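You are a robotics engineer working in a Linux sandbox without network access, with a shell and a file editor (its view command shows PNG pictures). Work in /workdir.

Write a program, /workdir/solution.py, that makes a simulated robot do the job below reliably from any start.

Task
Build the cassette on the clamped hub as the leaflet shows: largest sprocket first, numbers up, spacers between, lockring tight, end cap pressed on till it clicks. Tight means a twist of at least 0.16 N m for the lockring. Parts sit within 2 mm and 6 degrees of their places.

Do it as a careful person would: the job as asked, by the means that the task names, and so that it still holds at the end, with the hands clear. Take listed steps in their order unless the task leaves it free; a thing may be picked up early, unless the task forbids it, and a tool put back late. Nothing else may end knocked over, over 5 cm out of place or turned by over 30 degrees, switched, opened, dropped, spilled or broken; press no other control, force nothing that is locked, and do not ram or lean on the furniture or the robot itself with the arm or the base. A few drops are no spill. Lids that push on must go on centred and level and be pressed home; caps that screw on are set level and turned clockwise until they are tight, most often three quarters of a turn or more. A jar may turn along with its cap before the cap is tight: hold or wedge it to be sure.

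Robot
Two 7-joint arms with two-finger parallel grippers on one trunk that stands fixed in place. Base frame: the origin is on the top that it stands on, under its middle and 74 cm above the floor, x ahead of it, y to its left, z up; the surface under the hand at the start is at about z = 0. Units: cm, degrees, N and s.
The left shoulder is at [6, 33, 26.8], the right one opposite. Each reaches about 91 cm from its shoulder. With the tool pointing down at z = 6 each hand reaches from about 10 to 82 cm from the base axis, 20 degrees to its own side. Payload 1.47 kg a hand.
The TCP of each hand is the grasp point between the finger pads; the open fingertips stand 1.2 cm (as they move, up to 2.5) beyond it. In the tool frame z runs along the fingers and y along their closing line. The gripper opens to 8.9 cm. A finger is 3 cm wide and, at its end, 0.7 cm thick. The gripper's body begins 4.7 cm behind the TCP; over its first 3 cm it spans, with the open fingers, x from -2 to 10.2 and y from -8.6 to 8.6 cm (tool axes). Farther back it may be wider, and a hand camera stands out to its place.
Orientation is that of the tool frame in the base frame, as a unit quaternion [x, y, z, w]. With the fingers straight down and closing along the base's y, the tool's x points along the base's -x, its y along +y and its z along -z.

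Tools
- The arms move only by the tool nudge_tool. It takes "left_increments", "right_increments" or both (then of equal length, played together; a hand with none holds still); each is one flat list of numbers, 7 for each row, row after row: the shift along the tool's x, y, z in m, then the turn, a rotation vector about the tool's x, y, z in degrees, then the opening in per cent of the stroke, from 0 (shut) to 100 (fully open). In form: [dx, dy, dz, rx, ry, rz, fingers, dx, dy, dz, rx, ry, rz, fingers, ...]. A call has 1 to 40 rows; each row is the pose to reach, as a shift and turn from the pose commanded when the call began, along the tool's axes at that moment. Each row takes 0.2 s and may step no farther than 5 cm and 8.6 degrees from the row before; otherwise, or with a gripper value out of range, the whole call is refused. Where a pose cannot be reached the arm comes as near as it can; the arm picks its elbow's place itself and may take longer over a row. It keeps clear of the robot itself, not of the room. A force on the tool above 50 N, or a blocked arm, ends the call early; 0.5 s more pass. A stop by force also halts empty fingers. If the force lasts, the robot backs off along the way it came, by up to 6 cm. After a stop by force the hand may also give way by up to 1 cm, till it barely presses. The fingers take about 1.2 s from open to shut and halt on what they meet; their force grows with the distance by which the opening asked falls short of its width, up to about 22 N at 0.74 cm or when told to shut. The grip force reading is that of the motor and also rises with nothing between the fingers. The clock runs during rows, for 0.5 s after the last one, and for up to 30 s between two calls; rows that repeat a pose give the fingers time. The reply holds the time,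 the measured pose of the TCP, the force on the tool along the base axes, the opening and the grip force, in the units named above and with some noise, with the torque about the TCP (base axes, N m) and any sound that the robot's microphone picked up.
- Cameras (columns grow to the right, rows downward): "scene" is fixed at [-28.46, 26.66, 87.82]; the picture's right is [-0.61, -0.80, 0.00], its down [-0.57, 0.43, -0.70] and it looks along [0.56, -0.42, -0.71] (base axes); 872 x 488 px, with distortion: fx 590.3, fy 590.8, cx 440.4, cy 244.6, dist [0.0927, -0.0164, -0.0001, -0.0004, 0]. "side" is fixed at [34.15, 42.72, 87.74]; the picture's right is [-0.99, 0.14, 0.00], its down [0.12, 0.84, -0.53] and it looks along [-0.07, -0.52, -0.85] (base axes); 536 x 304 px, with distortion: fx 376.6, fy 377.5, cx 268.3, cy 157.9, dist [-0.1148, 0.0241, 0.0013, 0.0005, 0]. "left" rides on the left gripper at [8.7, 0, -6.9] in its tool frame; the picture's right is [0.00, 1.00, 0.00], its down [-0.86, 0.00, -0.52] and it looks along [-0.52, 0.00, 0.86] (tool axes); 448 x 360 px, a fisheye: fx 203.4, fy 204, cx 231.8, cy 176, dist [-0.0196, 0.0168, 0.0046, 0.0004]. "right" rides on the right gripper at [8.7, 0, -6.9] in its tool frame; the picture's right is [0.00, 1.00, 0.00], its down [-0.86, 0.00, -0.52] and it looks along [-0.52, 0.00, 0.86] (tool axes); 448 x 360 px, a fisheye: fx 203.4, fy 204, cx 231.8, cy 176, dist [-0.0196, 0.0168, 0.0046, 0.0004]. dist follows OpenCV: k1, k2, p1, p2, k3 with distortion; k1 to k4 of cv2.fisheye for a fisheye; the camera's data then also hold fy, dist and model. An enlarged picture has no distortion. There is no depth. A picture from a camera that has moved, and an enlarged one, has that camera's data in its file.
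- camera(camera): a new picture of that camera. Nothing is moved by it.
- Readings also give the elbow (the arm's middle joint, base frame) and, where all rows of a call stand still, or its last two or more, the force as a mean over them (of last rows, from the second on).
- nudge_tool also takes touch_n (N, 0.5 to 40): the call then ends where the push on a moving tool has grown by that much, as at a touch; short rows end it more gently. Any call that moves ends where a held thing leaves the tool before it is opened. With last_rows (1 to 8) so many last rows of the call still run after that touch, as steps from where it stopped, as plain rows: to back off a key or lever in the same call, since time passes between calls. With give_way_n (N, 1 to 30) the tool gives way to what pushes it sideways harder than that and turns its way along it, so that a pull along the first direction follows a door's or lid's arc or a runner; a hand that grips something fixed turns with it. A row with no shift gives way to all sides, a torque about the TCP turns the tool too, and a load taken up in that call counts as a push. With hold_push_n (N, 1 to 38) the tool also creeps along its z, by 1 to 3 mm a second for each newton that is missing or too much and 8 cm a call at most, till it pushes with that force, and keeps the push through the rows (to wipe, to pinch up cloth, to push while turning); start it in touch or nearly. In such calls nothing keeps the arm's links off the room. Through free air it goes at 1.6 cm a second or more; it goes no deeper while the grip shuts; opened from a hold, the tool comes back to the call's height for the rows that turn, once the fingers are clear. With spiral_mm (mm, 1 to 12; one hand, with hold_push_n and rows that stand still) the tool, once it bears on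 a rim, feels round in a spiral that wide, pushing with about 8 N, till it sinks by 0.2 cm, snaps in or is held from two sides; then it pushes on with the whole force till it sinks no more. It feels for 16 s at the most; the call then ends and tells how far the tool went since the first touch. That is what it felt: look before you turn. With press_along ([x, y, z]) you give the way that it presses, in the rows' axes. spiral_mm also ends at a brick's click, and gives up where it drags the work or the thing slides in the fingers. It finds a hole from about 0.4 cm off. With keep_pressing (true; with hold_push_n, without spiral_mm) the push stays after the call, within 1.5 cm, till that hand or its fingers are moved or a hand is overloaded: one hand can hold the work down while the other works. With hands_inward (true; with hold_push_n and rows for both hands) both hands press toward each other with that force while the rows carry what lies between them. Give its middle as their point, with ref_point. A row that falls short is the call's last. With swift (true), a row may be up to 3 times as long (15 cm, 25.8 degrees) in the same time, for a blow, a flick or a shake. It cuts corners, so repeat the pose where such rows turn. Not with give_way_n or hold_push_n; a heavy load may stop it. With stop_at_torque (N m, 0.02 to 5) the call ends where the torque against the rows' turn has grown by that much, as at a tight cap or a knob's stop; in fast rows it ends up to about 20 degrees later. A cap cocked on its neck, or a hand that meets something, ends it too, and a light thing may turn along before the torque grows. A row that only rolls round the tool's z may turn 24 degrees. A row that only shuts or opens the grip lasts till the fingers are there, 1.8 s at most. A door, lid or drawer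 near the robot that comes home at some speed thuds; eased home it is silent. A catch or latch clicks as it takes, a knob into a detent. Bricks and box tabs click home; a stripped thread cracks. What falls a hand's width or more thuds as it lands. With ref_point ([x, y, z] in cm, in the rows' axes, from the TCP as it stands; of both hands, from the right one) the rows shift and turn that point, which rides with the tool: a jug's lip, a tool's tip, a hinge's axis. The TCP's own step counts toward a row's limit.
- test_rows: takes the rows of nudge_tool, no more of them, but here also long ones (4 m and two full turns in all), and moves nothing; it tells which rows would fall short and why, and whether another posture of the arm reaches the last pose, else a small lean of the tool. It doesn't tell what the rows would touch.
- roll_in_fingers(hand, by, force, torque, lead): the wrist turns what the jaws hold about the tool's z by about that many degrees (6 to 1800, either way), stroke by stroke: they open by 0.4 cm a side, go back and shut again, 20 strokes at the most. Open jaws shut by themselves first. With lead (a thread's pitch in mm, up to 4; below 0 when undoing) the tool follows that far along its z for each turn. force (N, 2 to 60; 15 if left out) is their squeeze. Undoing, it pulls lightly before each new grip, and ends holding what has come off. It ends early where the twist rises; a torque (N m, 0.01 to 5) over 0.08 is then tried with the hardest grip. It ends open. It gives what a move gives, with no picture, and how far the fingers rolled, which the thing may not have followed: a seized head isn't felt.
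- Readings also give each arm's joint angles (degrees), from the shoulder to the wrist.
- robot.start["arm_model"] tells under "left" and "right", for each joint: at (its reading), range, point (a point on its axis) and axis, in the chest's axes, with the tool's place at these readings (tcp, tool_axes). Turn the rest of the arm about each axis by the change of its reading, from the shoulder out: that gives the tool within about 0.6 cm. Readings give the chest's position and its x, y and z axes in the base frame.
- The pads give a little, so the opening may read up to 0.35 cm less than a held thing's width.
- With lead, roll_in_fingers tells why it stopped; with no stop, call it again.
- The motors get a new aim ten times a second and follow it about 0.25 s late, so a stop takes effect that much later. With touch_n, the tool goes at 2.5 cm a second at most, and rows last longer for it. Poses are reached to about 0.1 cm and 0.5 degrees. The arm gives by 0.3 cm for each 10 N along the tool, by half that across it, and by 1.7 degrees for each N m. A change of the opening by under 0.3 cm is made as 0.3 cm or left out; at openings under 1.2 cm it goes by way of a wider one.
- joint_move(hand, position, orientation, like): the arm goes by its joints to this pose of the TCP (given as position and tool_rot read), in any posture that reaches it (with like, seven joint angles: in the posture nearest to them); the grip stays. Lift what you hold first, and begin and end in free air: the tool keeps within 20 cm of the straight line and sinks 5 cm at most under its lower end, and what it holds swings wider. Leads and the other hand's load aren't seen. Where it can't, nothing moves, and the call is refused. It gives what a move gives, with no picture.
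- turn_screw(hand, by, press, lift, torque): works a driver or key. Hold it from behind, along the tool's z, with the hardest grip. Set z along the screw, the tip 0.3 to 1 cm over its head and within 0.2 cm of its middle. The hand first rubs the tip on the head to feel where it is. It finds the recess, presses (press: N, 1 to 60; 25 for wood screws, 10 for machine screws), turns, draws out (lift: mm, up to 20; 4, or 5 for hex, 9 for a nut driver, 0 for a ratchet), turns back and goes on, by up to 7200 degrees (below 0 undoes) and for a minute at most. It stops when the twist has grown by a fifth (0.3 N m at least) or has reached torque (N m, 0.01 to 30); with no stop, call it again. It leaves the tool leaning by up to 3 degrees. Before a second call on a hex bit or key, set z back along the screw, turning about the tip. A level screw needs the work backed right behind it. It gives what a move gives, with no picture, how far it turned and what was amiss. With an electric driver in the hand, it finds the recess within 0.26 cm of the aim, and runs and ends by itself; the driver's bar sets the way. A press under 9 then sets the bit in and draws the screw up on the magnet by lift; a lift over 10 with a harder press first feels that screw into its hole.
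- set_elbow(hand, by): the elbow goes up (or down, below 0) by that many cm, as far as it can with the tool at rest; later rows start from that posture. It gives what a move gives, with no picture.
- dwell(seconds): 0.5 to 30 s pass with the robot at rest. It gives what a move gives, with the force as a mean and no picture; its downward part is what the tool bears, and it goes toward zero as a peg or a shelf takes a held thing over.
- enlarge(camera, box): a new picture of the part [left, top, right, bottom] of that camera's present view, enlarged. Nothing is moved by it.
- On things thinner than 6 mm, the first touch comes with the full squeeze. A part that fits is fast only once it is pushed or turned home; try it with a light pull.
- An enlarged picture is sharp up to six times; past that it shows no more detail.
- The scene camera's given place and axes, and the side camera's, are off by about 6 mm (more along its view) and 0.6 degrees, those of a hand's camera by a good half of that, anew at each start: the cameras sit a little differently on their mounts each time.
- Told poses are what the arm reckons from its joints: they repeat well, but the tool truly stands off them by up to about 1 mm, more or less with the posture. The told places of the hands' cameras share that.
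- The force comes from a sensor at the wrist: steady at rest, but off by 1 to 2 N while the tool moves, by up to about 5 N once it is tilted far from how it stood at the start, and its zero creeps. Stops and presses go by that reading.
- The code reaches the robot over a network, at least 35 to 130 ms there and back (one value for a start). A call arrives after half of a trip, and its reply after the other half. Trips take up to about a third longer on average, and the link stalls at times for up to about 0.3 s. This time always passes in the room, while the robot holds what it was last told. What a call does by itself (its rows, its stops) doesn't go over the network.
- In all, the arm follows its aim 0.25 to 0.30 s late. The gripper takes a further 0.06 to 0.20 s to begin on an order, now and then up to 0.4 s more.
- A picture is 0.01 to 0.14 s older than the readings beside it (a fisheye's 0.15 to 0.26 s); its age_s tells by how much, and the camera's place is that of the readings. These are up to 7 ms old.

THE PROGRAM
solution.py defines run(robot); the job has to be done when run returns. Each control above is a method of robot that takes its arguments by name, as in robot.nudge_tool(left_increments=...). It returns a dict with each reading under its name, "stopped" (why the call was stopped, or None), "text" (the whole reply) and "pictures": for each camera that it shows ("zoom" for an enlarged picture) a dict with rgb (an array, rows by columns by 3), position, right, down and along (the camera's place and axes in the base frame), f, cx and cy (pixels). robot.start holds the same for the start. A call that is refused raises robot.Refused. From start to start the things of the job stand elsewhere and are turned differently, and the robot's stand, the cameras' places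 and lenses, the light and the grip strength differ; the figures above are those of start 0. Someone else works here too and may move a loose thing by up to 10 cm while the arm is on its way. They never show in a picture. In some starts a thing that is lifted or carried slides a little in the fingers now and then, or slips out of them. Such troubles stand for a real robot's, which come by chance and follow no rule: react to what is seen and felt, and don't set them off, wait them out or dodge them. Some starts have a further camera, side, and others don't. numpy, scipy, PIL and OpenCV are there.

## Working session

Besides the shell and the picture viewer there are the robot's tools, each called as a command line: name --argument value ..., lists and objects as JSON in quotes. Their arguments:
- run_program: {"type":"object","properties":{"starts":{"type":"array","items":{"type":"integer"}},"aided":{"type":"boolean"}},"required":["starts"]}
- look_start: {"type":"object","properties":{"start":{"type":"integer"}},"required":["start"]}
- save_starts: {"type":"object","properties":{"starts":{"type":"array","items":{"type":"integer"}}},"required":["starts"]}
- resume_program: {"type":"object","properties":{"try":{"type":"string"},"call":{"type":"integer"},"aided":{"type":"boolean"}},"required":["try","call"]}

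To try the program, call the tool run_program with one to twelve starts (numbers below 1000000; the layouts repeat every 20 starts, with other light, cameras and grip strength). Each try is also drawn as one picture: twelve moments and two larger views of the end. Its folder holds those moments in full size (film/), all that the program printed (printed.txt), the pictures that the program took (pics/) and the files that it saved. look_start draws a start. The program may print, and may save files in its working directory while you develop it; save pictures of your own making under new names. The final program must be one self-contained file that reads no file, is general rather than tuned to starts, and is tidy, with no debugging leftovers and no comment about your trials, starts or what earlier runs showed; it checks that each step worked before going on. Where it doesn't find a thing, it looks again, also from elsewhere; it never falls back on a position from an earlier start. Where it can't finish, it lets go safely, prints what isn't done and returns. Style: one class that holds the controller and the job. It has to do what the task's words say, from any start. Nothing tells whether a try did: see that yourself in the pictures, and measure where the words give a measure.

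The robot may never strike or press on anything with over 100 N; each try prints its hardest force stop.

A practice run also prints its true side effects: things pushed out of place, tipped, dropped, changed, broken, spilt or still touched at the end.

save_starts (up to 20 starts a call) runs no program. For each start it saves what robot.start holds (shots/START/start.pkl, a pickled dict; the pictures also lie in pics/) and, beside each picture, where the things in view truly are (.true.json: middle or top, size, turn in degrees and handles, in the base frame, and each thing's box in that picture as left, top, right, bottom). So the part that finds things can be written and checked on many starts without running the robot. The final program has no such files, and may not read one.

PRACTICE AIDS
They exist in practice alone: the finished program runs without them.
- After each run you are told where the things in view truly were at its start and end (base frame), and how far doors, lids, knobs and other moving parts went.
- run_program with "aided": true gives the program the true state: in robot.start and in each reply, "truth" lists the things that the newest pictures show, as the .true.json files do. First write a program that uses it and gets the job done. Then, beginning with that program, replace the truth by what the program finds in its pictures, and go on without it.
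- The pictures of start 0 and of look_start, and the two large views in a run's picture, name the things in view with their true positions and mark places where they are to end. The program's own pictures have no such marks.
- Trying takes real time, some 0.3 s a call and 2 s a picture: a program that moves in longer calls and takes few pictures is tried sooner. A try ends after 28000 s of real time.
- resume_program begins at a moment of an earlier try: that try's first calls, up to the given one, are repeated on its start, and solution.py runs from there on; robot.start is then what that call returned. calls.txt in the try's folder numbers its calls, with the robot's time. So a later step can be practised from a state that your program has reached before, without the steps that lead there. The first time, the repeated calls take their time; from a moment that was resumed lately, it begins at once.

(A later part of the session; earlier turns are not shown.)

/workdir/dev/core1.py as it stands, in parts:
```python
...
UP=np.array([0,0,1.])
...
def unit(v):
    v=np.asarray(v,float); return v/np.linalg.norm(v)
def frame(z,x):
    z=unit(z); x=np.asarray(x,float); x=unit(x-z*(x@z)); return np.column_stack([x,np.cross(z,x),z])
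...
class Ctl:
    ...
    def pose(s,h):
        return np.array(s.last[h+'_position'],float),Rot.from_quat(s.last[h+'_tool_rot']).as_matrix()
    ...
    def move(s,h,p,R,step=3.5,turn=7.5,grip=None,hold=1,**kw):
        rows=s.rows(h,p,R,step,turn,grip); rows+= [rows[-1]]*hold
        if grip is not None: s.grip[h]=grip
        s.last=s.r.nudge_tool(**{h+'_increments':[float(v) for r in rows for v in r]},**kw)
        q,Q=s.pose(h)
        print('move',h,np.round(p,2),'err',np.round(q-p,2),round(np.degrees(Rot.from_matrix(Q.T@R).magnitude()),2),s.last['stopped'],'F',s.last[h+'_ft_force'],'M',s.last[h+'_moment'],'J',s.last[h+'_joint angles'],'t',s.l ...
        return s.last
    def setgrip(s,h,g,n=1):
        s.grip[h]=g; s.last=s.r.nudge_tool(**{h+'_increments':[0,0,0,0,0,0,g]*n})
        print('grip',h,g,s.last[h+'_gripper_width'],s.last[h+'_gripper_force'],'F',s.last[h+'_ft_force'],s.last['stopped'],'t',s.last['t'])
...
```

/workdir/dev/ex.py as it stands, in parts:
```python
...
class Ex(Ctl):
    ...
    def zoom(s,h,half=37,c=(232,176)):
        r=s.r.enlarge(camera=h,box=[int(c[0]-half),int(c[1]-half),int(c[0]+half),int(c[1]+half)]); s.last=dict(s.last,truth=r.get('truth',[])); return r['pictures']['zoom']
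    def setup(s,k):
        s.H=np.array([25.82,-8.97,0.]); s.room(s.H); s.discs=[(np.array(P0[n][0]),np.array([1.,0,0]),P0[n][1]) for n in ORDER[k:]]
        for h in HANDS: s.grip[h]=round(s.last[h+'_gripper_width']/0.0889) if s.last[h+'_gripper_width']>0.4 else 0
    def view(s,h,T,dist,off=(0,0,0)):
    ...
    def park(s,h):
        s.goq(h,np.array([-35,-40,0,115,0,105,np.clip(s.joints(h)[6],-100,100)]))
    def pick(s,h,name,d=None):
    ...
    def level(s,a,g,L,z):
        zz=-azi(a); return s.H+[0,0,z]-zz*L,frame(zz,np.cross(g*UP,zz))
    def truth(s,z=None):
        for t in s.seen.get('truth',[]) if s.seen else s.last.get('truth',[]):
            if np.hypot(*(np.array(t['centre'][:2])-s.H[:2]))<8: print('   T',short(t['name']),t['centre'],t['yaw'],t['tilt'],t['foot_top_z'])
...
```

```bash
cd /workdir; cat dev/ex.py; echo ------; cat dev/e3.py; echo -----; cat dev/cam.py; echo ----; cat last.sh; cat mont.py; cat tools_dump.py; cat dev/a6.py
```

```text
NUM={'thirty-two':32,'twenty-eight':28,'twenty-five':25,'twenty-two':22,'twenty':20,'eighteen':18,'sixteen':16,'fourteen':14}
def short(n):
    if 'tooth' in n: return str(NUM[n.replace('shiny ','').split('-tooth')[0]])
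    return {'spoke guard':'G','sprocket spacer':'sp'}.get(n,n)
P0={'G':([35.2,-34,7.7],7.1),'32':([37.6,15.8,7.3],6.7),'28':([30.3,-34,6.5],5.85),'25':([27.9,15.8,5.9],5.25),'22':([32.7,15.8,5.3],4.65),'20':([20.6,-34,4.9],4.25),'18':([23.1,15.7,4.5],3.85),'16':([25.4,-34,4.1],3.45),'14':([18.2,15.7,3.7],3.05),'12':([15.8,-34,3.25],2.65)}
ORDER=list(P0)
class Ex(Ctl):
    seen=None
    def zoom(s,h,half=37,c=(232,176)):
        r=s.r.enlarge(camera=h,box=[int(c[0]-half),int(c[1]-half),int(c[0]+half),int(c[1]+half)]); s.last=dict(s.last,truth=r.get('truth',[])); return r['pictures']['zoom']
    def setup(s,k):
        s.H=np.array([25.82,-8.97,0.]); s.room(s.H); s.discs=[(np.array(P0[n][0]),np.array([1.,0,0]),P0[n][1]) for n in ORDER[k:]]
        for h in HANDS: s.grip[h]=round(s.last[h+'_gripper_width']/0.0889) if s.last[h+'_gripper_width']>0.4 else 0
    def view(s,h,T,dist,off=(0,0,0)):
        best=None
        for a in range(0,360,20):
            p,R=s.campose(np.asarray(T)+unit(UP+off)*dist,T,azi(a))
            try: q,c=s.best(h,p,R)
            except RuntimeError: continue
            sc=min(c,5)*60-np.linalg.norm(q-s.joints(h))*.5
            if best is None or sc>best[0]: best=(sc,q,c,a)
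        print('view',best[2:]); s.goq(h,best[1])
    def park(s,h):
        s.goq(h,np.array([-35,-40,0,115,0,105,np.clip(s.joints(h)[6],-100,100)]))
    def pick(s,h,name,d=None):
        C,r=P0[name]; C=np.array(C); n=np.array([-1.,0,0]); d=d or min(2,r-1.95); L=r-d+2.45; k=ORDER.index(name)
        s.discs=[x for x in s.discs if np.linalg.norm(x[0]-C)>.1]
        pk=[(lam,g) for lam in range(-40,41,10) for g in (1,-1)]; t1=[]
        for lam,g in pk:
            z=-(UP*np.cos(np.radians(lam))+np.cross(n,UP)*np.sin(np.radians(lam))); R=frame(z,np.cross(g*n,z)); T=C-z*L
            t1.append([(T+[0,0,15],R),(T+[0,0,7],R),(T,R)])
        i1,q1,_,pen1,c1=s.stations(h,t1,1.8)
        pl=[(a,g) for a in range(90,271,10) for g in (1,-1)]; t2=[]
        for a,g in pl:
            z=-azi(a); R=frame(z,np.cross(g*UP,z)); T=s.H-z*L
            t2.append([(T+[0,0,21],R),(T+[0,0,15],R),(T+[0,0,11.3+.43*k],R),(T+[0,0,11.3+.43*k]-z*3,R)])
        i2,q2,_,pen2,c2=s.stations(h,t2,.8)
        A=np.array(pk)[i1];B=np.array(pl)[i2]
        ok=(A[:,1,None]==B[None,:,1])&(((B[None,:,0]-180-A[:,0,None])%40==0)|(name=='G'))
        cost=np.where(ok,np.linalg.norm(q1[:,None]-q2[None],axis=2)+pen1[:,None]+pen2[None],1e9)
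        i,j=np.unravel_index(cost.argmin(),cost.shape); print('plan',name,h,A[i],B[j],cost[i,j],c1[i],c2[j])
        T,R=t1[i1[i]][-1]
        s.setgrip(h,20); s.goq(h,q1[i]); s.move(h,T+[0,0,5],R); s.move(h,T,R,step=1.5); s.setgrip(h,0)
        s.move(h,T+[0,0,3],R,step=1); s.move(h,T+[0,0,15],R)
        a=np.radians(np.arange(0,360,30)); s.load[h]=np.c_[np.sin(a)*(r-1),0*a,L+np.cos(a)*(r-1),0*a+1.2]
        s.goq(h,q2[j])
        return B[j][0],B[j][1],L
    def level(s,a,g,L,z):
        zz=-azi(a); return s.H+[0,0,z]-zz*L,frame(zz,np.cross(g*UP,zz))
    def truth(s,z=None):
        for t in s.seen.get('truth',[]) if s.seen else s.last.get('truth',[]):
            if np.hypot(*(np.array(t['centre'][:2])-s.H[:2]))<8: print('   T',short(t['name']),t['centre'],t['yaw'],t['tilt'],t['foot_top_z'])
    def fixed(s,cam,X,half):
        P=s.r.start['pictures'][cam] if cam in s.r.start.get('pictures',{}) else None
        u={'scene':(404,283),'side':(271,143)}[cam]
        s.r.enlarge(camera=cam,box=[u[0]-half,u[1]-half,u[0]+half,u[1]+half])
------
def run(robot):
    c=Ex(robot); c.setup(1)
    c.discs.append((c.H+[0,0,10.4],UP,7.1))
    c.park('left');c.park('right'); c.setgrip('right',100)
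    a,g,L=c.pick('left','32'); c.truth()
    p,R=c.level(a,g,L,17); c.move('left',p,R,step=1)
    c.view('right',c.H+[0,0,14.4],19)
    p,R=c.level(a,g,L,15.2); c.move('left',p,R,step=1); c.zoom('right',37);c.zoom('right',85); c.truth()
    print(a,g,L)
-----
import numpy as np,cv2,json,pickle
def load(base):
    j=json.load(open(base+'.json')); j={k:(np.array(v) if isinstance(v,list) else v) for k,v in j.items()}
    j['rgb']=cv2.imread(base+'.png')[:,:,::-1].copy(); return j
def axes(p): 
    M=np.column_stack([p['right'],p['down'],p['along']]); u,_,vt=np.linalg.svd(M); return u@vt
def project(p,X):
    c=(np.atleast_2d(X)-p['position'])@axes(p); fy=p.get('fy',p['f'])
    if p.get('model')=='fisheye':
        r=np.hypot(c[:,0],c[:,1]); th=np.arctan2(r,c[:,2]); k=p['dist']
        td=th*(1+k[0]*th**2+k[1]*th**4+k[2]*th**6+k[3]*th**8); xy=c[:,:2]*(td/np.maximum(r,1e-9))[:,None]
    elif p.get('model')=='radial':
        xy=cv2.projectPoints(c.astype(float),np.zeros(3),np.zeros(3),np.eye(3),np.array(p['dist'],float))[0][:,0]
    else: xy=c[:,:2]/c[:,2:]
    return xy*[p['f'],fy]+[p['cx'],p['cy']]
def ray(p,uv):
    xy=(np.atleast_2d(uv).astype(float)-[p['cx'],p['cy']])/[p['f'],p.get('fy',p['f'])]
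    if p.get('model')=='fisheye':
        td=np.hypot(*xy.T); th=td.copy(); k=p['dist']
        for _ in range(10): th=td/(1+k[0]*th**2+k[1]*th**4+k[2]*th**6+k[3]*th**8)
        d=np.column_stack([xy*(np.sin(th)/np.maximum(td,1e-9))[:,None],np.cos(th)])
    else:
        if p.get('model')=='radial': xy=cv2.undistortPoints(xy[:,None],np.eye(3),np.array(p['dist'],float))[:,0]
        d=np.column_stack([xy,np.ones(len(xy))]); d/=np.linalg.norm(d,axis=1)[:,None]
    return d@axes(p).T
def onz(p,uv,z):
    d=ray(p,uv); return p['position']+d*((z-p['position'][2])/d[:,2])[:,None]
def tri(obs):
    A=np.zeros((3,3));b=np.zeros(3)
    for p,uv in obs:
        d=ray(p,uv)[0];M=np.eye(3)-np.outer(d,d);A+=M;b+=M@p['position']
    return np.linalg.solve(A,b)
def rect(p,origin,u,v,half,res):
    n=int(round(2*half/res)); g=(np.arange(n)-(n-1)/2)*res; U,V=np.meshgrid(g,g)
    X=np.asarray(origin,float)+U.reshape(-1,1)*np.asarray(u,float)+V.reshape(-1,1)*np.asarray(v,float)
    m=project(p,X).reshape(n,n,2).astype(np.float32)
    return cv2.remap(p['rgb'],m[...,0],m[...,1],cv2.INTER_CUBIC)
----
#!/bin/bash
# montage of the zoom pictures of the newest run
d=${1:-$(ls -d runs/* | tail -1)}
python3 mont.py v/a.png ${2:-3} ${3:-800} $(ls $d/pics/*.png | grep -v '/000_')
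import sys,cv2,numpy as np
def mont(files,out,cols=3,size=None):
    ims=[cv2.imread(f) if isinstance(f,str) else f for f in files]
    if size: ims=[cv2.resize(i,None,fx=size/max(i.shape[:2]),fy=size/max(i.shape[:2]),interpolation=cv2.INTER_CUBIC) for i in ims]
    h=max(i.shape[0] for i in ims);w=max(i.shape[1] for i in ims)
    rows=(len(ims)+cols-1)//cols
    M=np.zeros((rows*h,cols*w,3),np.uint8)
    for k,i in enumerate(ims):
        M[k//cols*h:k//cols*h+i.shape[0],k%cols*w:k%cols*w+i.shape[1]]=i
    cv2.imwrite(out,M)
if __name__=='__main__':
    mont(sys.argv[4:],sys.argv[1],int(sys.argv[2]),int(sys.argv[3]) or None)
import json,glob,pickle,sys,numpy as np
NUM={'thirty-two':32,'twenty-eight':28,'twenty-five':25,'twenty-two':22,'twenty':20,'eighteen':18,'sixteen':16,'fourteen':14,'twelve':12,'eleven':11}
def truth(s):
    th={}
    for f in glob.glob(f'shots/{s}/pics/*.true.json'):
        for t in json.load(open(f))['things']:
            th[(t['name'],tuple(t.get('centre',t.get('top',[]))))]=t
    return list(th.values())
def short(n):
    if 'tooth' in n: return str(NUM[n.replace('shiny ','').split('-tooth')[0]])
    return {'spoke guard':'G','sprocket spacer':'sp'}.get(n,n)
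if __name__=='__main__':
  for s in range(20):
    T=truth(s)
    sp=[t for t in T if short(t['name'])=='sp']; o=[t for t in T if short(t['name'])!='sp']
    my=np.mean([t['centre'][1] for t in o])
    out=f'{s:2d} '
    for sg in (1,-1):
        r=sorted([t for t in o if sg*(t['centre'][1]-my)>0],key=lambda t:-t['centre'][0])
        out+=' '.join(short(t['name']) for t in r)+f" far={r[0]['centre'][:2]} yaw={set(t['yaw'] for t in r)} tilt={set(t['tilt'] for t in r)} | "
    for sg in (1,-1):
        r=sorted([t for t in sp if sg*(t['centre'][1]-my+2*sg*0)>0],key=lambda t:t['centre'][0])
        out+=f"{len(r)} near={r[0]['centre'][:2]} yaw={r[0]['yaw']} | "
    print(out)
from core1 import *
import sys,os; sys.path.insert(0,'..'); os.chdir('..')
from tools_dump import truth,short
HUB={0:(26,-9),1:(31,11),2:(26,1),3:(26,-4),4:(36,16),5:(31,-9),6:(36,16),7:(36,16),8:(26,1),9:(31,11),10:(36,6),11:(36,6),12:(36,-4),13:(26,-4),14:(36,16),15:(31,11),16:(36,-14),17:(31,1),18:(36,16),19:(31,-4)}
def parts(s):
    P={short(t['name']):dict(c=np.array(t['centre']),r=t['size'][0]/2,n=-azi(t['yaw']+90)) for t in truth(s) if short(t['name'])!='sp'}
    c=P['20']['c']+P['20']['n']*4.84; c[2]=3.25; P['12']=dict(c=c,r=2.65,n=P['20']['n'])
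    return P
ORDER=['G','32','28','25','22','20','18','16','14','12']
if __name__=='__main__':
  for s in (0,2,4,9,10,16,13):
    st=pickle.load(open(f'shots/{s}/start.pkl','rb'));c=Ctl(None,st);H=np.array([*HUB[s],0.]);c.room(H);P=parts(s)
    print('start',s,H)
    for k,name in enumerate(ORDER):
        if name not in('G','32','20','14','12'): continue
        c.discs=[(P[n]['c'],P[n]['n'],P[n]['r']) for n in ORDER[k+1:]]
        p=P[name]; L=p['r']-min(2,p['r']-1.95)+2.45
        for h in HANDS:
            out=f'  {name:>2} {h:5} place:'
            for a in (100,120,140,160,180,200,220,240,260):
                cl=[]
                for g in (1,-1):
                    z=-azi(a); R=frame(z,np.cross(g*UP,z)); q=c.postures(h,H+[0,0,11.3+0.43*k]-z*L,R,40)
                    cl.append(c.clearance(h,q,w=.5,other=False,tips=False).max() if len(q) else -9)
                out+=f' {a}:{cl[0]:.0f}/{cl[1]:.0f}' if max(cl)>0.5 else ''
            out+=' | pick:'
            for lam in (-40,-20,0,20,40):
                cl=[]
                for g in (1,-1):
                    z=-(UP*np.cos(np.radians(lam))+np.cross(p['n'],UP)*np.sin(np.radians(lam))); R=frame(z,np.cross(g*p['n'],z)); q=c.postures(h,p['c']-z*L,R,40)
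                    cl.append(c.clearance(h,q,w=1.8,other=False,tips=False).max() if len(q) else -9)
                out+=f' {lam}:{cl[0]:.0f}/{cl[1]:.0f}' if max(cl)>0.5 else ''
            print(out)
```

View /workdir/start0/pics/000_scene.png

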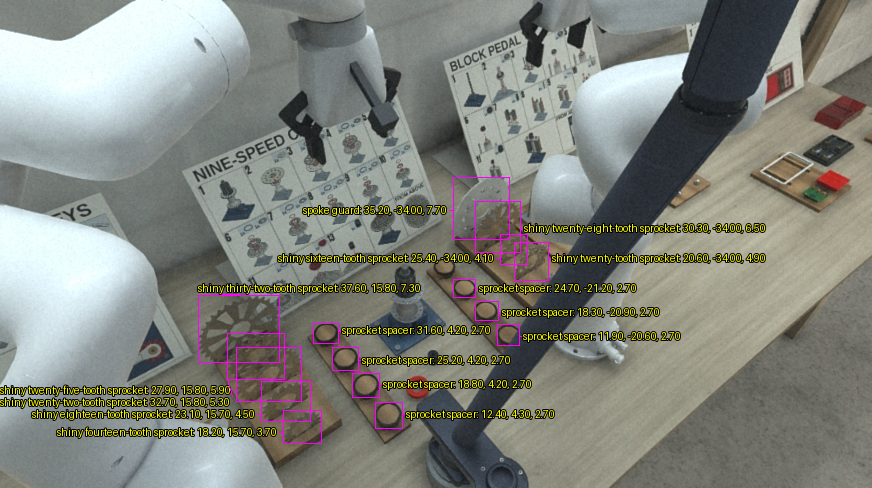

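```bash
cd /workdir; ls runs; cat runs/010*/printed.txt | tail -20; cat runs/009*/calls.txt | cut -c1-200; cat runs/009*/printed.txt | cut -c1-220
```

```text
002_start0
003_start0
004_start0
005_start0
006_start0
007_start0
008_start0
009_start0
010_start0
jm left [30.6 48.4 33.4] [ -25.  -16.  -12.  114.    6.  106. -117.] cl -5.3 Traceback (most recent call last):
  File "<frozen runpy>", line 203, in _run_module_as_main
  File "<frozen runpy>", line 88, in _run_code
  File "solution.py", line 232, in run
    c.park('left');c.park('right'); c.setgrip('right',100)
    ~~~~~~^^^^^^^^
  File "solution.py", line 196, in park
    s.goq(h,np.array([-35,-40,0,115,0,105,np.clip(s.joints(h)[6],-100,100)]))
    ~~~~~^^^^^^^^^^^^^^^^^^^^^^^^^^^^^^^^^^^^^^^^^^^^^^^^^^^^^^^^^^^^^^^^^^^^
  File "solution.py", line 125, in goq
    s.last=s.r.joint_move(hand=h,position=[float(v) for v in p[0]],orientation=[float(v) for v in Rot.from_matrix(R[0]).as_quat()],like=[float(v) for v in q])
           ~~~~~~~~~~~~~~^^^^^^^^^^^^^^^^^^^^^^^^^^^^^^^^^^^^^^^^^^^^^^^^^^^^^^^^^^^^^^^^^^^^^^^^^^^^^^^^^^^^^^^^^^^^^^^^^^^^^^^^^^^^^^^^^^^^^^^^^^^^^^^^^^^^^
           ~~~~~~~~~~~~^^
Refused: it found no way there; nothing moved
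1 2.2 s joint_move
2 4.5 s nudge_tool
3 7.7 s joint_move
4 9.1 s nudge_tool
5 10.7 s nudge_tool
6 12.1 s nudge_tool
7 13.7 s nudge_tool
8 15.3 s nudge_tool
9 17.9 s joint_move
10 19.7 s nudge_tool
11 22.2 s joint_move
12 23.4 s nudge_tool
13 23.5 s enlarge
14 26.9 s nudge_tool
15 28.1 s nudge_tool
16 29.5 s nudge_tool
17 29.6 s enlarge
18 31.2 s nudge_tool
19 31.3 s enlarge
20 32.7 s nudge_tool
21 35.1 s joint_move
22 36.5 s joint_move
23 39.6 s joint_move
24 41.6 s nudge_tool
25 44.0 s nudge_tool
26 46.7 s joint_move
27 49.4 s joint_move
28 50.8 s nudge_tool
29 52.4 s nudge_tool
30 53.8 s nudge_tool
31 55.4 s nudge_tool
32 57.0 s nudge_tool
['stopped', 'text', 't', 'left_position', 'left_tool_rot', 'left_ft_force', 'left_moment', 'left_gripper_width', 'left_gripper_force', 'left_joint angles', 'left_elbow', 'right_position', 'right_tool_rot', 'right_ft_forc
move right [21.15 -3.22 10.  ] err [0.06 0.03 0.9 ] 0.43 stopped in row 3 (right hand): the force on the tool changed by as much as was asked; the commanded pose now lies on the row's line, as far along as the tool got F
   T G [26.0, -9.0, 10.9] 10.0 0 [10.8, 11.1]
grip right 8 0.79 0.2 F [-4.1, 3.6, -2.6] None t 29.5
   T G [25.8, -9.0, 10.5] 10.0 1 [10.2, 10.8]
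move right [18.97 -0.49 10.9 ] err [ 0.   -0.05 -0.03] 0.0 None F [-3.9, 3.3, -2.6] M [-0.33, -0.33, 0.27] J [98.9, 47.4, -3.9, 100.5, -37.5, 114.8, 68.6] t 31.2
   T G [25.8, -9.0, 10.4] 9.0 0 [10.3, 10.5]
move right [18.97 -0.54 20.87] err [-0.01 -0.03  0.01] 0.11 None F [-3.9, 3.7, -2.7] M [-0.34, -0.34, 0.23] J [99.5, 34.4, -3.8, 103.9, -40.8, 122.7, 62.3] t 32.7
go left [28 40 40] clear 5.1
jm left [28. 40. 40.] [  87.  -78.  -28.  118.  -38.  132. -126.] cl 1.4 dq 1.9 maxdq 77 dt 2.4 None err [ 0.01  0.01 -0.04]
go right [ 28 -40  40] clear 10.7
jm right [28.8 -7.8 22.8] [ 98.  39. -31. 100. -28. 121.  79.] cl 3.3 dq 1.5 maxdq 28 dt 1.4 None err [0.05 0.06 0.  ]
jm right [ 28. -40.  40.] [  80.   67. -150.  121.   31.  119.  109.] cl 2.1 dq 2.4 maxdq 120 dt 3.1 None err [-0.03 -0.04 -0.04]
grip right 100 8.89 0.1 F [0.3, -0.2, -0.5] None t 41.6
plan 32 left [20 -1] [200  -1] 298.7288852693936 4.525290917706061 0.5224149010863579
grip left 20 1.76 0.2 F [-0.5, -0.3, -0.2] None t 44.0
jm left [14.  23.8 42.9] [ 12. -67.  10. 126.   9. 116. -32.] cl 10.2 dq 1.2 maxdq 96 dt 2.7 None err [ 0.03 -0.03 -0.04]
jm left [37.6 18.2 29. ] [-61. -56.  47. 133.  56. 101.  64.] cl 5.8 dq 3.0 maxdq 94 dt 2.7 None err [ 0.06 -0.03 -0.03]
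move left [37.6  18.25 19.02] err [-0.02  0.06  0.02] 0.33 None F [-0.8, -0.7, -0.8] M [0.03, -0.1, 0.0] J [-57.5, -54.8, 57.9, 145.3, 62.8, 86.4, 59.6] t 50.8
move left [37.6  18.25 14.02] err [ 0.05 -0.03 -0.03] 0.22 None F [-0.5, -0.8, -0.5] M [0.06, -0.06, -0.01] J [-59.3, -53.2, 66.3, 149.0, 69.0, 79.9, 56.2] t 52.4
grip left 0 0.22 18.5 F [-2.9, -0.9, -0.3] None t 53.8
move left [37.6  18.25 17.02] err [0.03 0.05 0.02] 0.88 None F [-0.7, -0.4, -1.9] M [0.01, -0.08, -0.01] J [-57.5, -53.6, 60.6, 147.3, 65.2, 83.1, 57.7] t 55.4
move left [37.6  18.25 29.02] err [0.02 0.02 0.03] 0.23 None F [-0.5, -0.6, -2.1] M [0.03, -0.06, -0.02] J [-57.7, -53.0, 46.6, 133.0, 53.6, 98.2, 65.7] t 57.0
Traceback (most recent call last):
  File "solution.py", line 238, in run
    a,g,L=c.pick('left','32'); c.truth()
          ~~~~~~^^^^^^^^^^^^^
  File "solution.py", line 218, in pick
    s.goq(h,q2[j])
    ~~~~~^^^^^^^^^
  File "solution.py", line 121, in goq
    for w in path:
             ^^^^
TypeError: 'NoneType' object is not iterable
```

```bash
cd /workdir; cat > dev/e3.py <<'EOF'
def run(robot):
    c=Ex(robot); c.setup(1)
    c.discs.append((c.H+[0,0,10.4],UP,7.1))
    c.park('right');c.park('left'); c.setgrip('right',100)
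    a,g,L=c.pick('left','32'); c.truth()
    p,R=c.level(a,g,L,17); c.move('left',p,R,step=1)
    c.view('right',c.H+[0,0,14.4],19)
    p,R=c.level(a,g,L,15.2); c.move('left',p,R,step=1); c.zoom('right',37);c.zoom('right',85); c.truth()
    print(a,g,L)
EOF
cat dev/core1.py dev/ex.py dev/e3.py > solution.py
```

```text
(no output)
```

resume_program --try "009_start0" --call 21 --aided true

```text
start 0: the program ran to its end; ended at 66 s after 16 calls; force stops 0; side effects: cog is still touched; picture: runs/011_start0/film.png
truly, at the start (base frame, cm): spoke guard middle [35.2, -34.0, 7.7], turned -90.0 degrees; shiny thirty-two-tooth sprocket middle [37.6, 15.8, 7.3], turned -90.0 degrees; sprocket spacer middle [12.4, 4.3, 2.7], turned -90.0 degrees; shiny twenty-eight-tooth sprocket middle [30.3, -34.0, 6.5], turned -90.0 degrees; sprocket spacer middle [11.9, -20.6, 2.7], turned -93.0 degrees; shiny twenty-five-tooth sprocket middle [27.9, 15.8, 5.9], turned -90.0 degrees; sprocket spacer middle [18.8, 4.2, 2.7], turned -90.0 degrees; shiny twenty-two-tooth sprocket middle [32.7, 15.8, 5.3], turned -90.0 degrees; sprocket spacer middle [18.3, -20.9, 2.7], turned -93.0 degrees; shiny twenty-tooth sprocket middle [20.6, -34.0, 4.9], turned -90.0 degrees; sprocket spacer middle [25.2, 4.2, 2.7], turned -90.0 degrees; shiny eighteen-tooth sprocket middle [23.1, 15.7, 4.5], turned -90.0 degrees; sprocket spacer middle [24.7, -21.2, 2.7], turned -93.0 degrees; shiny sixteen-tooth sprocket middle [25.4, -34.0, 4.1], turned -90.0 degrees; sprocket spacer middle [31.6, 4.2, 2.7], turned -90.0 degrees; shiny fourteen-tooth sprocket middle [18.2, 15.7, 3.7], turned -90.0 degrees
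truly, at the end (base frame, cm): spoke guard middle [25.8, -9.0, 10.4], turned 9.0 degrees; shiny thirty-two-tooth sprocket middle [26.0, -8.9, 15.2], turned 50.0 degrees; sprocket spacer middle [12.4, 4.3, 2.7], turned -90.0 degrees; shiny twenty-eight-tooth sprocket middle [30.3, -34.0, 6.5], turned -90.0 degrees; sprocket spacer middle [11.9, -20.6, 2.7], turned -93.0 degrees; shiny twenty-five-tooth sprocket middle [27.9, 15.8, 5.9], turned -90.0 degrees; sprocket spacer middle [18.8, 4.2, 2.7], turned -90.0 degrees; shiny twenty-two-tooth sprocket middle [32.7, 15.8, 5.3], turned -90.0 degrees; sprocket spacer middle [18.3, -20.9, 2.7], turned -93.0 degrees; shiny twenty-tooth sprocket middle [20.7, -34.0, 4.9], turned -90.0 degrees; sprocket spacer middle [25.2, 4.2, 2.7], turned -90.0 degrees; shiny eighteen-tooth sprocket middle [23.1, 15.7, 4.5], turned -90.0 degrees; sprocket spacer middle [24.7, -21.2, 2.7], turned -93.0 degrees; shiny sixteen-tooth sprocket middle [25.4, -34.0, 4.1], turned -90.0 degrees; sprocket spacer middle [31.6, 4.2, 2.7], turned -90.0 degrees; shiny fourteen-tooth sprocket middle [18.2, 15.7, 3.7], turned -90.0 degrees
jm right [ 25.5 -46.7  44.3] [-35. -40.   0. 115.   0. 105.  62.] cl 3.4 dq 0.1 maxdq 134 dt 3.4 None err [0.   0.02 0.01]
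jm left [25.5 46.7 44.3] [ -35.  -40.    0.  115.    0.  105. -100.] cl 11.1 dq 0.3 maxdq 120 dt 3.2 None err [ 0.01  0.   -0.03]
grip right 100 8.89 0.0 F [0.6, -0.1, -0.4] None t 43.7
plan 32 left [-10   1] [130   1] 284.1290840079149 6.906180330315802 2.00216835514442
grip left 20 1.76 0.1 F [0.0, -0.6, -0.1] None t 46.0
jm left [37.6 14.6 29.3] [ 51. -18. -13. 123. -12.  81. -49.] cl 13.3 dq 2.3 maxdq 86 dt 2.7 None err [-0.01 -0.07 -0.03]
move left [37.6  14.56 19.34] err [-0.02  0.09 -0.01] 0.36 None F [-0.7, -0.4, 0.4] M [0.03, -0.1, 0.02] J [47.2, -13.6, -11.6, 136.1, -12.4, 63.8, -48.0] t 50.2
move left [37.6  14.56 14.34] err [0.   0.04 0.05] 0.23 None F [-0.7, 0.3, 0.4] M [-0.04, -0.11, 0.0] J [46.6, -9.0, -11.8, 140.4, -12.4, 54.9, -47.3] t 51.8
grip left 0 0.22 18.5 F [-2.2, 1.3, 1.4] None t 53.2
move left [37.6  14.56 17.34] err [ 0.02 -0.04 -0.04] 0.59 None F [-0.5, -0.2, -0.9] M [0.02, -0.09, 0.01] J [46.4, -12.2, -11.4, 138.3, -11.9, 59.5, -47.9] t 54.6
move left [37.6  14.56 29.34] err [-0.04  0.01  0.03] 0.07 None F [-0.5, -0.1, -1.0] M [0.01, -0.08, 0.02] J [48.9, -17.7, -11.6, 123.0, -11.6, 80.9, -49.4] t 56.3
jm left [21.2 -3.5 21. ] [  61.  -22.   29.  174. -138.   64.  -99.] cl 2.2 dq 0.6 maxdq 126 dt 4.4 None err [-0.01 -0.04 -0.03]
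   T G [25.8, -9.0, 10.4] 9.0 0 [10.3, 10.5]
   T 32 [26.0, -9.0, 21.0] 50.0 0 [20.8, 21.1]
move left [21.22 -3.49 17.  ] err [-0.02  0.02 -0.01] 0.38 None F [-1.0, -1.1, 2.5] M [0.45, 0.39, 0.07] J [58.3, -6.4, 32.4, 173.6, -138.8, 78.9, -95.2] t 62.3
view (np.float64(3.4959114061311016), 140)
jm right [22.9 -6.5 23. ] [ -2. -60.  64. 140.  21.  75.  80.] cl 3.5 dq 0.6 maxdq 64 dt 2.5 None err [-0.06 -0.03 -0.05]
move left [21.22 -3.49 15.2 ] err [ 0.02  0.01 -0.01] 0.41 None F [-1.2, -1.4, 2.0] M [0.4, 0.35, 0.13] J [57.9, 1.5, 32.7, 172.6, -139.0, 85.9, -94.2] t 66.1
   T G [25.8, -9.0, 10.4] 9.0 0 [10.3, 10.5]
   T 32 [26.0, -8.9, 15.2] 50.0 0 [15.0, 15.4]
130 1 7.15
```

```bash
cd /workdir; ls runs/011*/pics; ./last.sh runs/011_start0 2 900
```

```text
049_zoom.json
049_zoom.png
050_zoom.json
050_zoom.png
```

View /workdir/v/a.png

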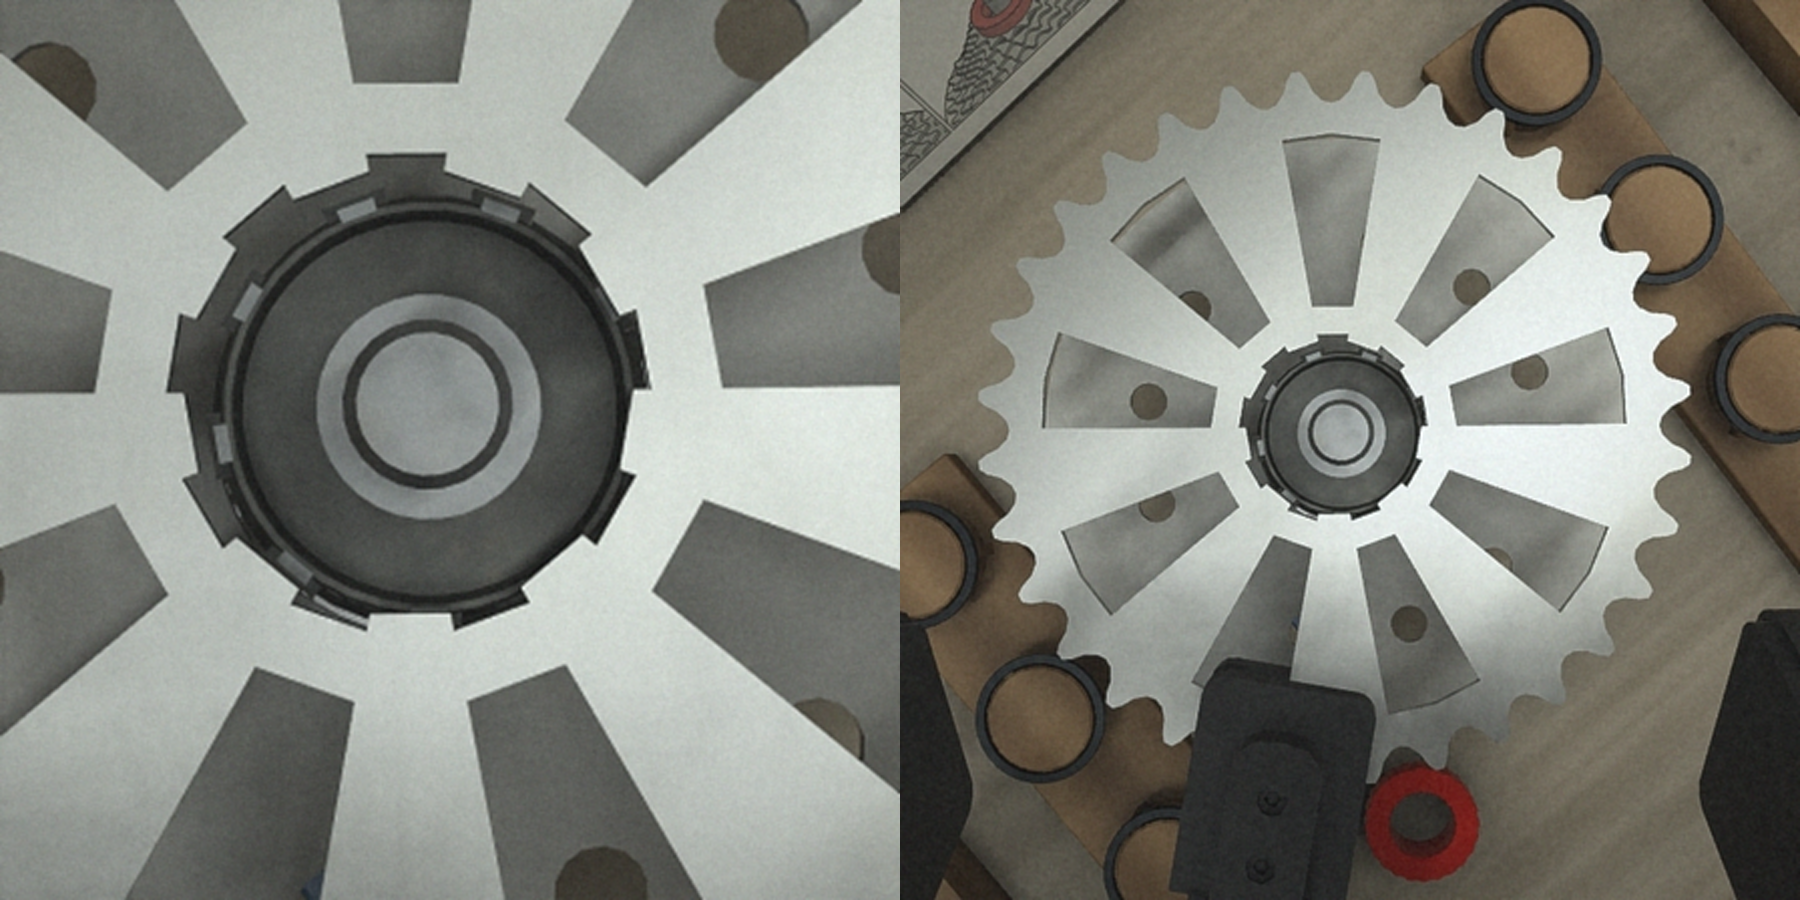

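```bash
cd /workdir; cat > dev/e3.py <<'EOF'
def run(robot):
    c=Ex(robot); c.setup(2); h='left'
    p,R=c.pose(h); L=7.15
    C=p+R[:,2]*L
    Q=Rot.from_euler('z',-20,degrees=True).as_matrix()
    C2=C+[-.145,-.066,0]; R2=Q@R
    zz=R2[:,2].copy(); zz[2]=0; R2=frame(zz,np.cross(UP,unit(zz)))
    c.move(h,C2-R2[:,2]*L,R2,turn=4,hold=2); c.zoom('right',37); c.truth()
    p,R=c.pose(h)
    for z in (14.6,14.2,13.6):
        c.move(h,np.r_[p[:2],z],R2,step=.3,touch_n=3); c.zoom('right',37); c.truth()
        if c.last['stopped']: return
    c.move(h,np.r_[p[:2],11.0],R2,step=.4,touch_n=3); c.zoom('right',37); c.truth()
    print(c.last['text'])
EOF
cat dev/core1.py dev/ex.py dev/e3.py > solution.py
```

```text
(no output)
```

resume_program --try "011_start0" --call 35 --aided true

```text
start 0: the program ran to its end; ended at 72 s after 10 calls; force stops 0; side effects: cog is still touched; picture: runs/012_start0/film.png
truly, at the start (base frame, cm): spoke guard middle [35.2, -34.0, 7.7], turned -90.0 degrees; shiny thirty-two-tooth sprocket middle [37.6, 15.8, 7.3], turned -90.0 degrees; sprocket spacer middle [12.4, 4.3, 2.7], turned -90.0 degrees; shiny twenty-eight-tooth sprocket middle [30.3, -34.0, 6.5], turned -90.0 degrees; sprocket spacer middle [11.9, -20.6, 2.7], turned -93.0 degrees; shiny twenty-five-tooth sprocket middle [27.9, 15.8, 5.9], turned -90.0 degrees; sprocket spacer middle [18.8, 4.2, 2.7], turned -90.0 degrees; shiny twenty-two-tooth sprocket middle [32.7, 15.8, 5.3], turned -90.0 degrees; sprocket spacer middle [18.3, -20.9, 2.7], turned -93.0 degrees; shiny twenty-tooth sprocket middle [20.6, -34.0, 4.9], turned -90.0 degrees; sprocket spacer middle [25.2, 4.2, 2.7], turned -90.0 degrees; shiny eighteen-tooth sprocket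 middle [23.1, 15.7, 4.5], turned -90.0 degrees; sprocket spacer middle [24.7, -21.2, 2.7], turned -93.0 degrees; shiny sixteen-tooth sprocket middle [25.4, -34.0, 4.1], turned -90.0 degrees; sprocket spacer middle [31.6, 4.2, 2.7], turned -90.0 degrees; shiny fourteen-tooth sprocket middle [18.2, 15.7, 3.7], turned -90.0 degrees
truly, at the end (base frame, cm): spoke guard middle [25.8, -9.0, 10.4], turned 9.0 degrees; shiny thirty-two-tooth sprocket middle [25.9, -9.2, 15.2], turned 36.0 degrees; sprocket spacer middle [12.4, 4.3, 2.7], turned -90.0 degrees; shiny twenty-eight-tooth sprocket middle [30.3, -34.0, 6.5], turned -90.0 degrees; sprocket spacer middle [11.9, -20.6, 2.7], turned -93.0 degrees; shiny twenty-five-tooth sprocket middle [27.9, 15.8, 5.9], turned -90.0 degrees; sprocket spacer middle [18.8, 4.2, 2.7], turned -90.0 degrees; shiny twenty-two-tooth sprocket middle [32.7, 15.8, 5.3], turned -90.0 degrees; sprocket spacer middle [18.3, -20.9, 2.7], turned -93.0 degrees; shiny twenty-tooth sprocket middle [20.7, -34.0, 4.9], turned -90.0 degrees; sprocket spacer middle [25.2, 4.2, 2.7], turned -90.0 degrees; shiny eighteen-tooth sprocket middle [23.1, 15.7, 4.5], turned -90.0 degrees; sprocket spacer middle [24.7, -21.2, 2.7], turned -93.0 degrees; shiny sixteen-tooth sprocket middle [25.4, -34.0, 4.1], turned -90.0 degrees; sprocket spacer middle [31.6, 4.2, 2.7], turned -90.0 degrees; shiny fourteen-tooth sprocket middle [18.2, 15.7, 3.7], turned -90.0 degrees
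move left [23.23 -2.32 15.17] err [-0.57 -0.33  0.02] 6.13 None F [-0.9, -1.4, 1.1] M [0.33, 0.19, 0.07] J [46.0, -3.0, 21.7, 177.4, -176.0, 84.3, -89.3] t 67.7
   T G [25.8, -9.0, 10.4] 9.0 0 [10.3, 10.5]
   T 32 [25.9, -9.1, 15.2] 36.0 0 [15.0, 15.3]
move left [22.66 -2.65 14.6 ] err [-0.01 -0.03  0.61] 6.13 None F [-1.1, -1.5, 1.1] M [0.33, 0.19, 0.1] J [46.0, -2.9, 21.8, 177.4, -175.9, 84.3, -89.3] t 68.6
   T G [25.8, -9.0, 10.4] 9.0 0 [10.3, 10.5]
   T 32 [25.9, -9.1, 15.2] 36.0 0 [15.1, 15.3]
move left [22.66 -2.65 14.2 ] err [-0.01 -0.03  1.  ] 6.13 None F [-1.1, -1.5, 1.1] M [0.34, 0.2, 0.09] J [46.0, -2.9, 21.8, 177.4, -175.9, 84.3, -89.3] t 69.7
   T G [25.8, -9.0, 10.4] 9.0 0 [10.3, 10.5]
   T 32 [25.9, -9.1, 15.2] 36.0 0 [15.0, 15.3]
move left [22.66 -2.65 13.6 ] err [-0.07 -0.12  1.59] 6.13 None F [-0.9, -1.3, 1.5] M [0.37, 0.22, 0.07] J [46.2, -2.7, 21.9, 177.3, -175.7, 84.4, -89.4] t 70.8
   T G [25.8, -9.0, 10.4] 9.0 0 [10.3, 10.5]
   T 32 [25.9, -9.2, 15.2] 36.0 0 [15.0, 15.3]
move left [22.66 -2.65 11.  ] err [-0.07 -0.11  4.19] 6.13 None F [-1.0, -1.4, 1.3] M [0.35, 0.21, 0.06] J [46.2, -2.7, 21.9, 177.3, -175.7, 84.4, -89.4] t 71.8
   T G [25.8, -9.0, 10.4] 9.0 0 [10.3, 10.5]
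   T 32 [25.9, -9.2, 15.2] 36.0 0 [15.0, 15.3]
t: 71.8
left_position: [22.59, -2.76, 15.19]
left_tool_rot: [0.69, 0.161, 0.161, 0.687]
left_ft_force: [-1.0, -1.4, 1.3]
left_moment: [0.35, 0.21, 0.06]
left_gripper_width: 0.14
left_gripper_force: 18.3
left_joint angles: [46.2, -2.7, 21.9, 177.3, -175.7, 84.4, -89.4]
left_elbow: [7.0, 29.11, 56.29]
left hand out of reach, approached as far as the arm can: row 1 (row 1: joint 5 at its end (1 is at the shoulder); short by 0.3 cm and 1.0 degrees)
right_position: [22.83, -6.51, 22.99]
right_tool_rot: [0.906, -0.329, 0.251, 0.09]
right_ft_force: [-0.9, 0.8, -1.4]
right_moment: [-0.16, -0.21, 0.03]
right_gripper_width: 8.89
right_gripper_force: 0.1
right_joint angles: [-1.5, -59.6, 63.6, 140.4, 20.5, 74.5, 80.2]
right_elbow: [-18.0, -27.71, 43.61]
left joints allow a turn about the tool's z of: [20.0, -260.0]
chest position: [-0.01, -0.0, 26.8]
chest axes: [[1.0, 0.0, 0.0], [0.0, 1.0, 0.0], [0.0, 0.0, 1.0]]
```

```bash
cd /workdir; cat runs/011*/calls.txt | tail -18; ./last.sh "" 3 600
```

```text
20 32.7 s nudge_tool
21 35.1 s joint_move
22 38.5 s joint_move
23 41.7 s joint_move
24 43.7 s nudge_tool
25 46.0 s nudge_tool
26 48.7 s joint_move
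27 50.2 s nudge_tool
28 51.8 s nudge_tool
29 53.2 s nudge_tool
30 54.6 s nudge_tool
31 56.3 s nudge_tool
32 60.7 s joint_move
33 62.3 s nudge_tool
34 64.8 s joint_move
35 66.1 s nudge_tool
36 66.2 s enlarge
37 66.3 s enlarge
```

View /workdir/v/a.png

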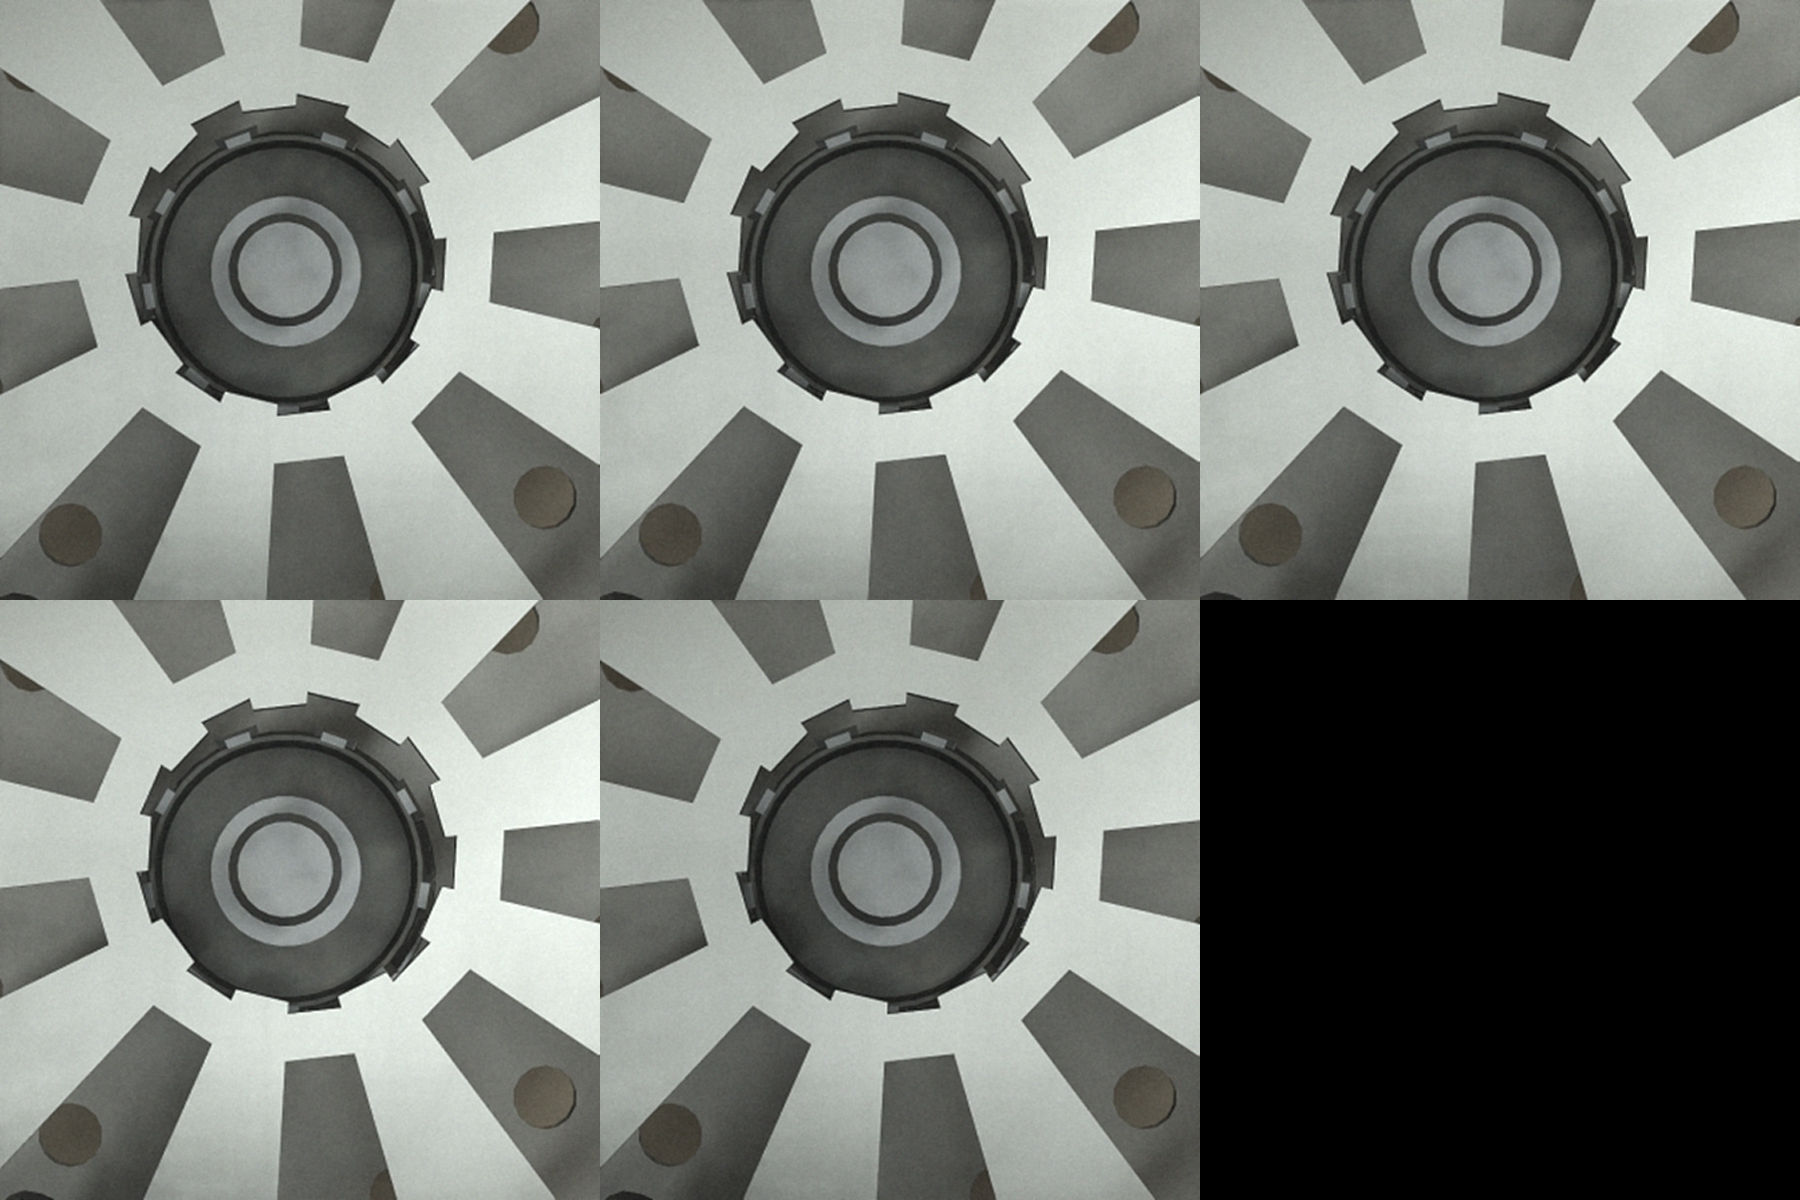

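```bash
cd /workdir; sed -i "s/from_euler('z',-20/from_euler('z',20/" dev/e3.py; cat dev/core1.py dev/ex.py dev/e3.py > solution.py
```

```text
(no output)
```

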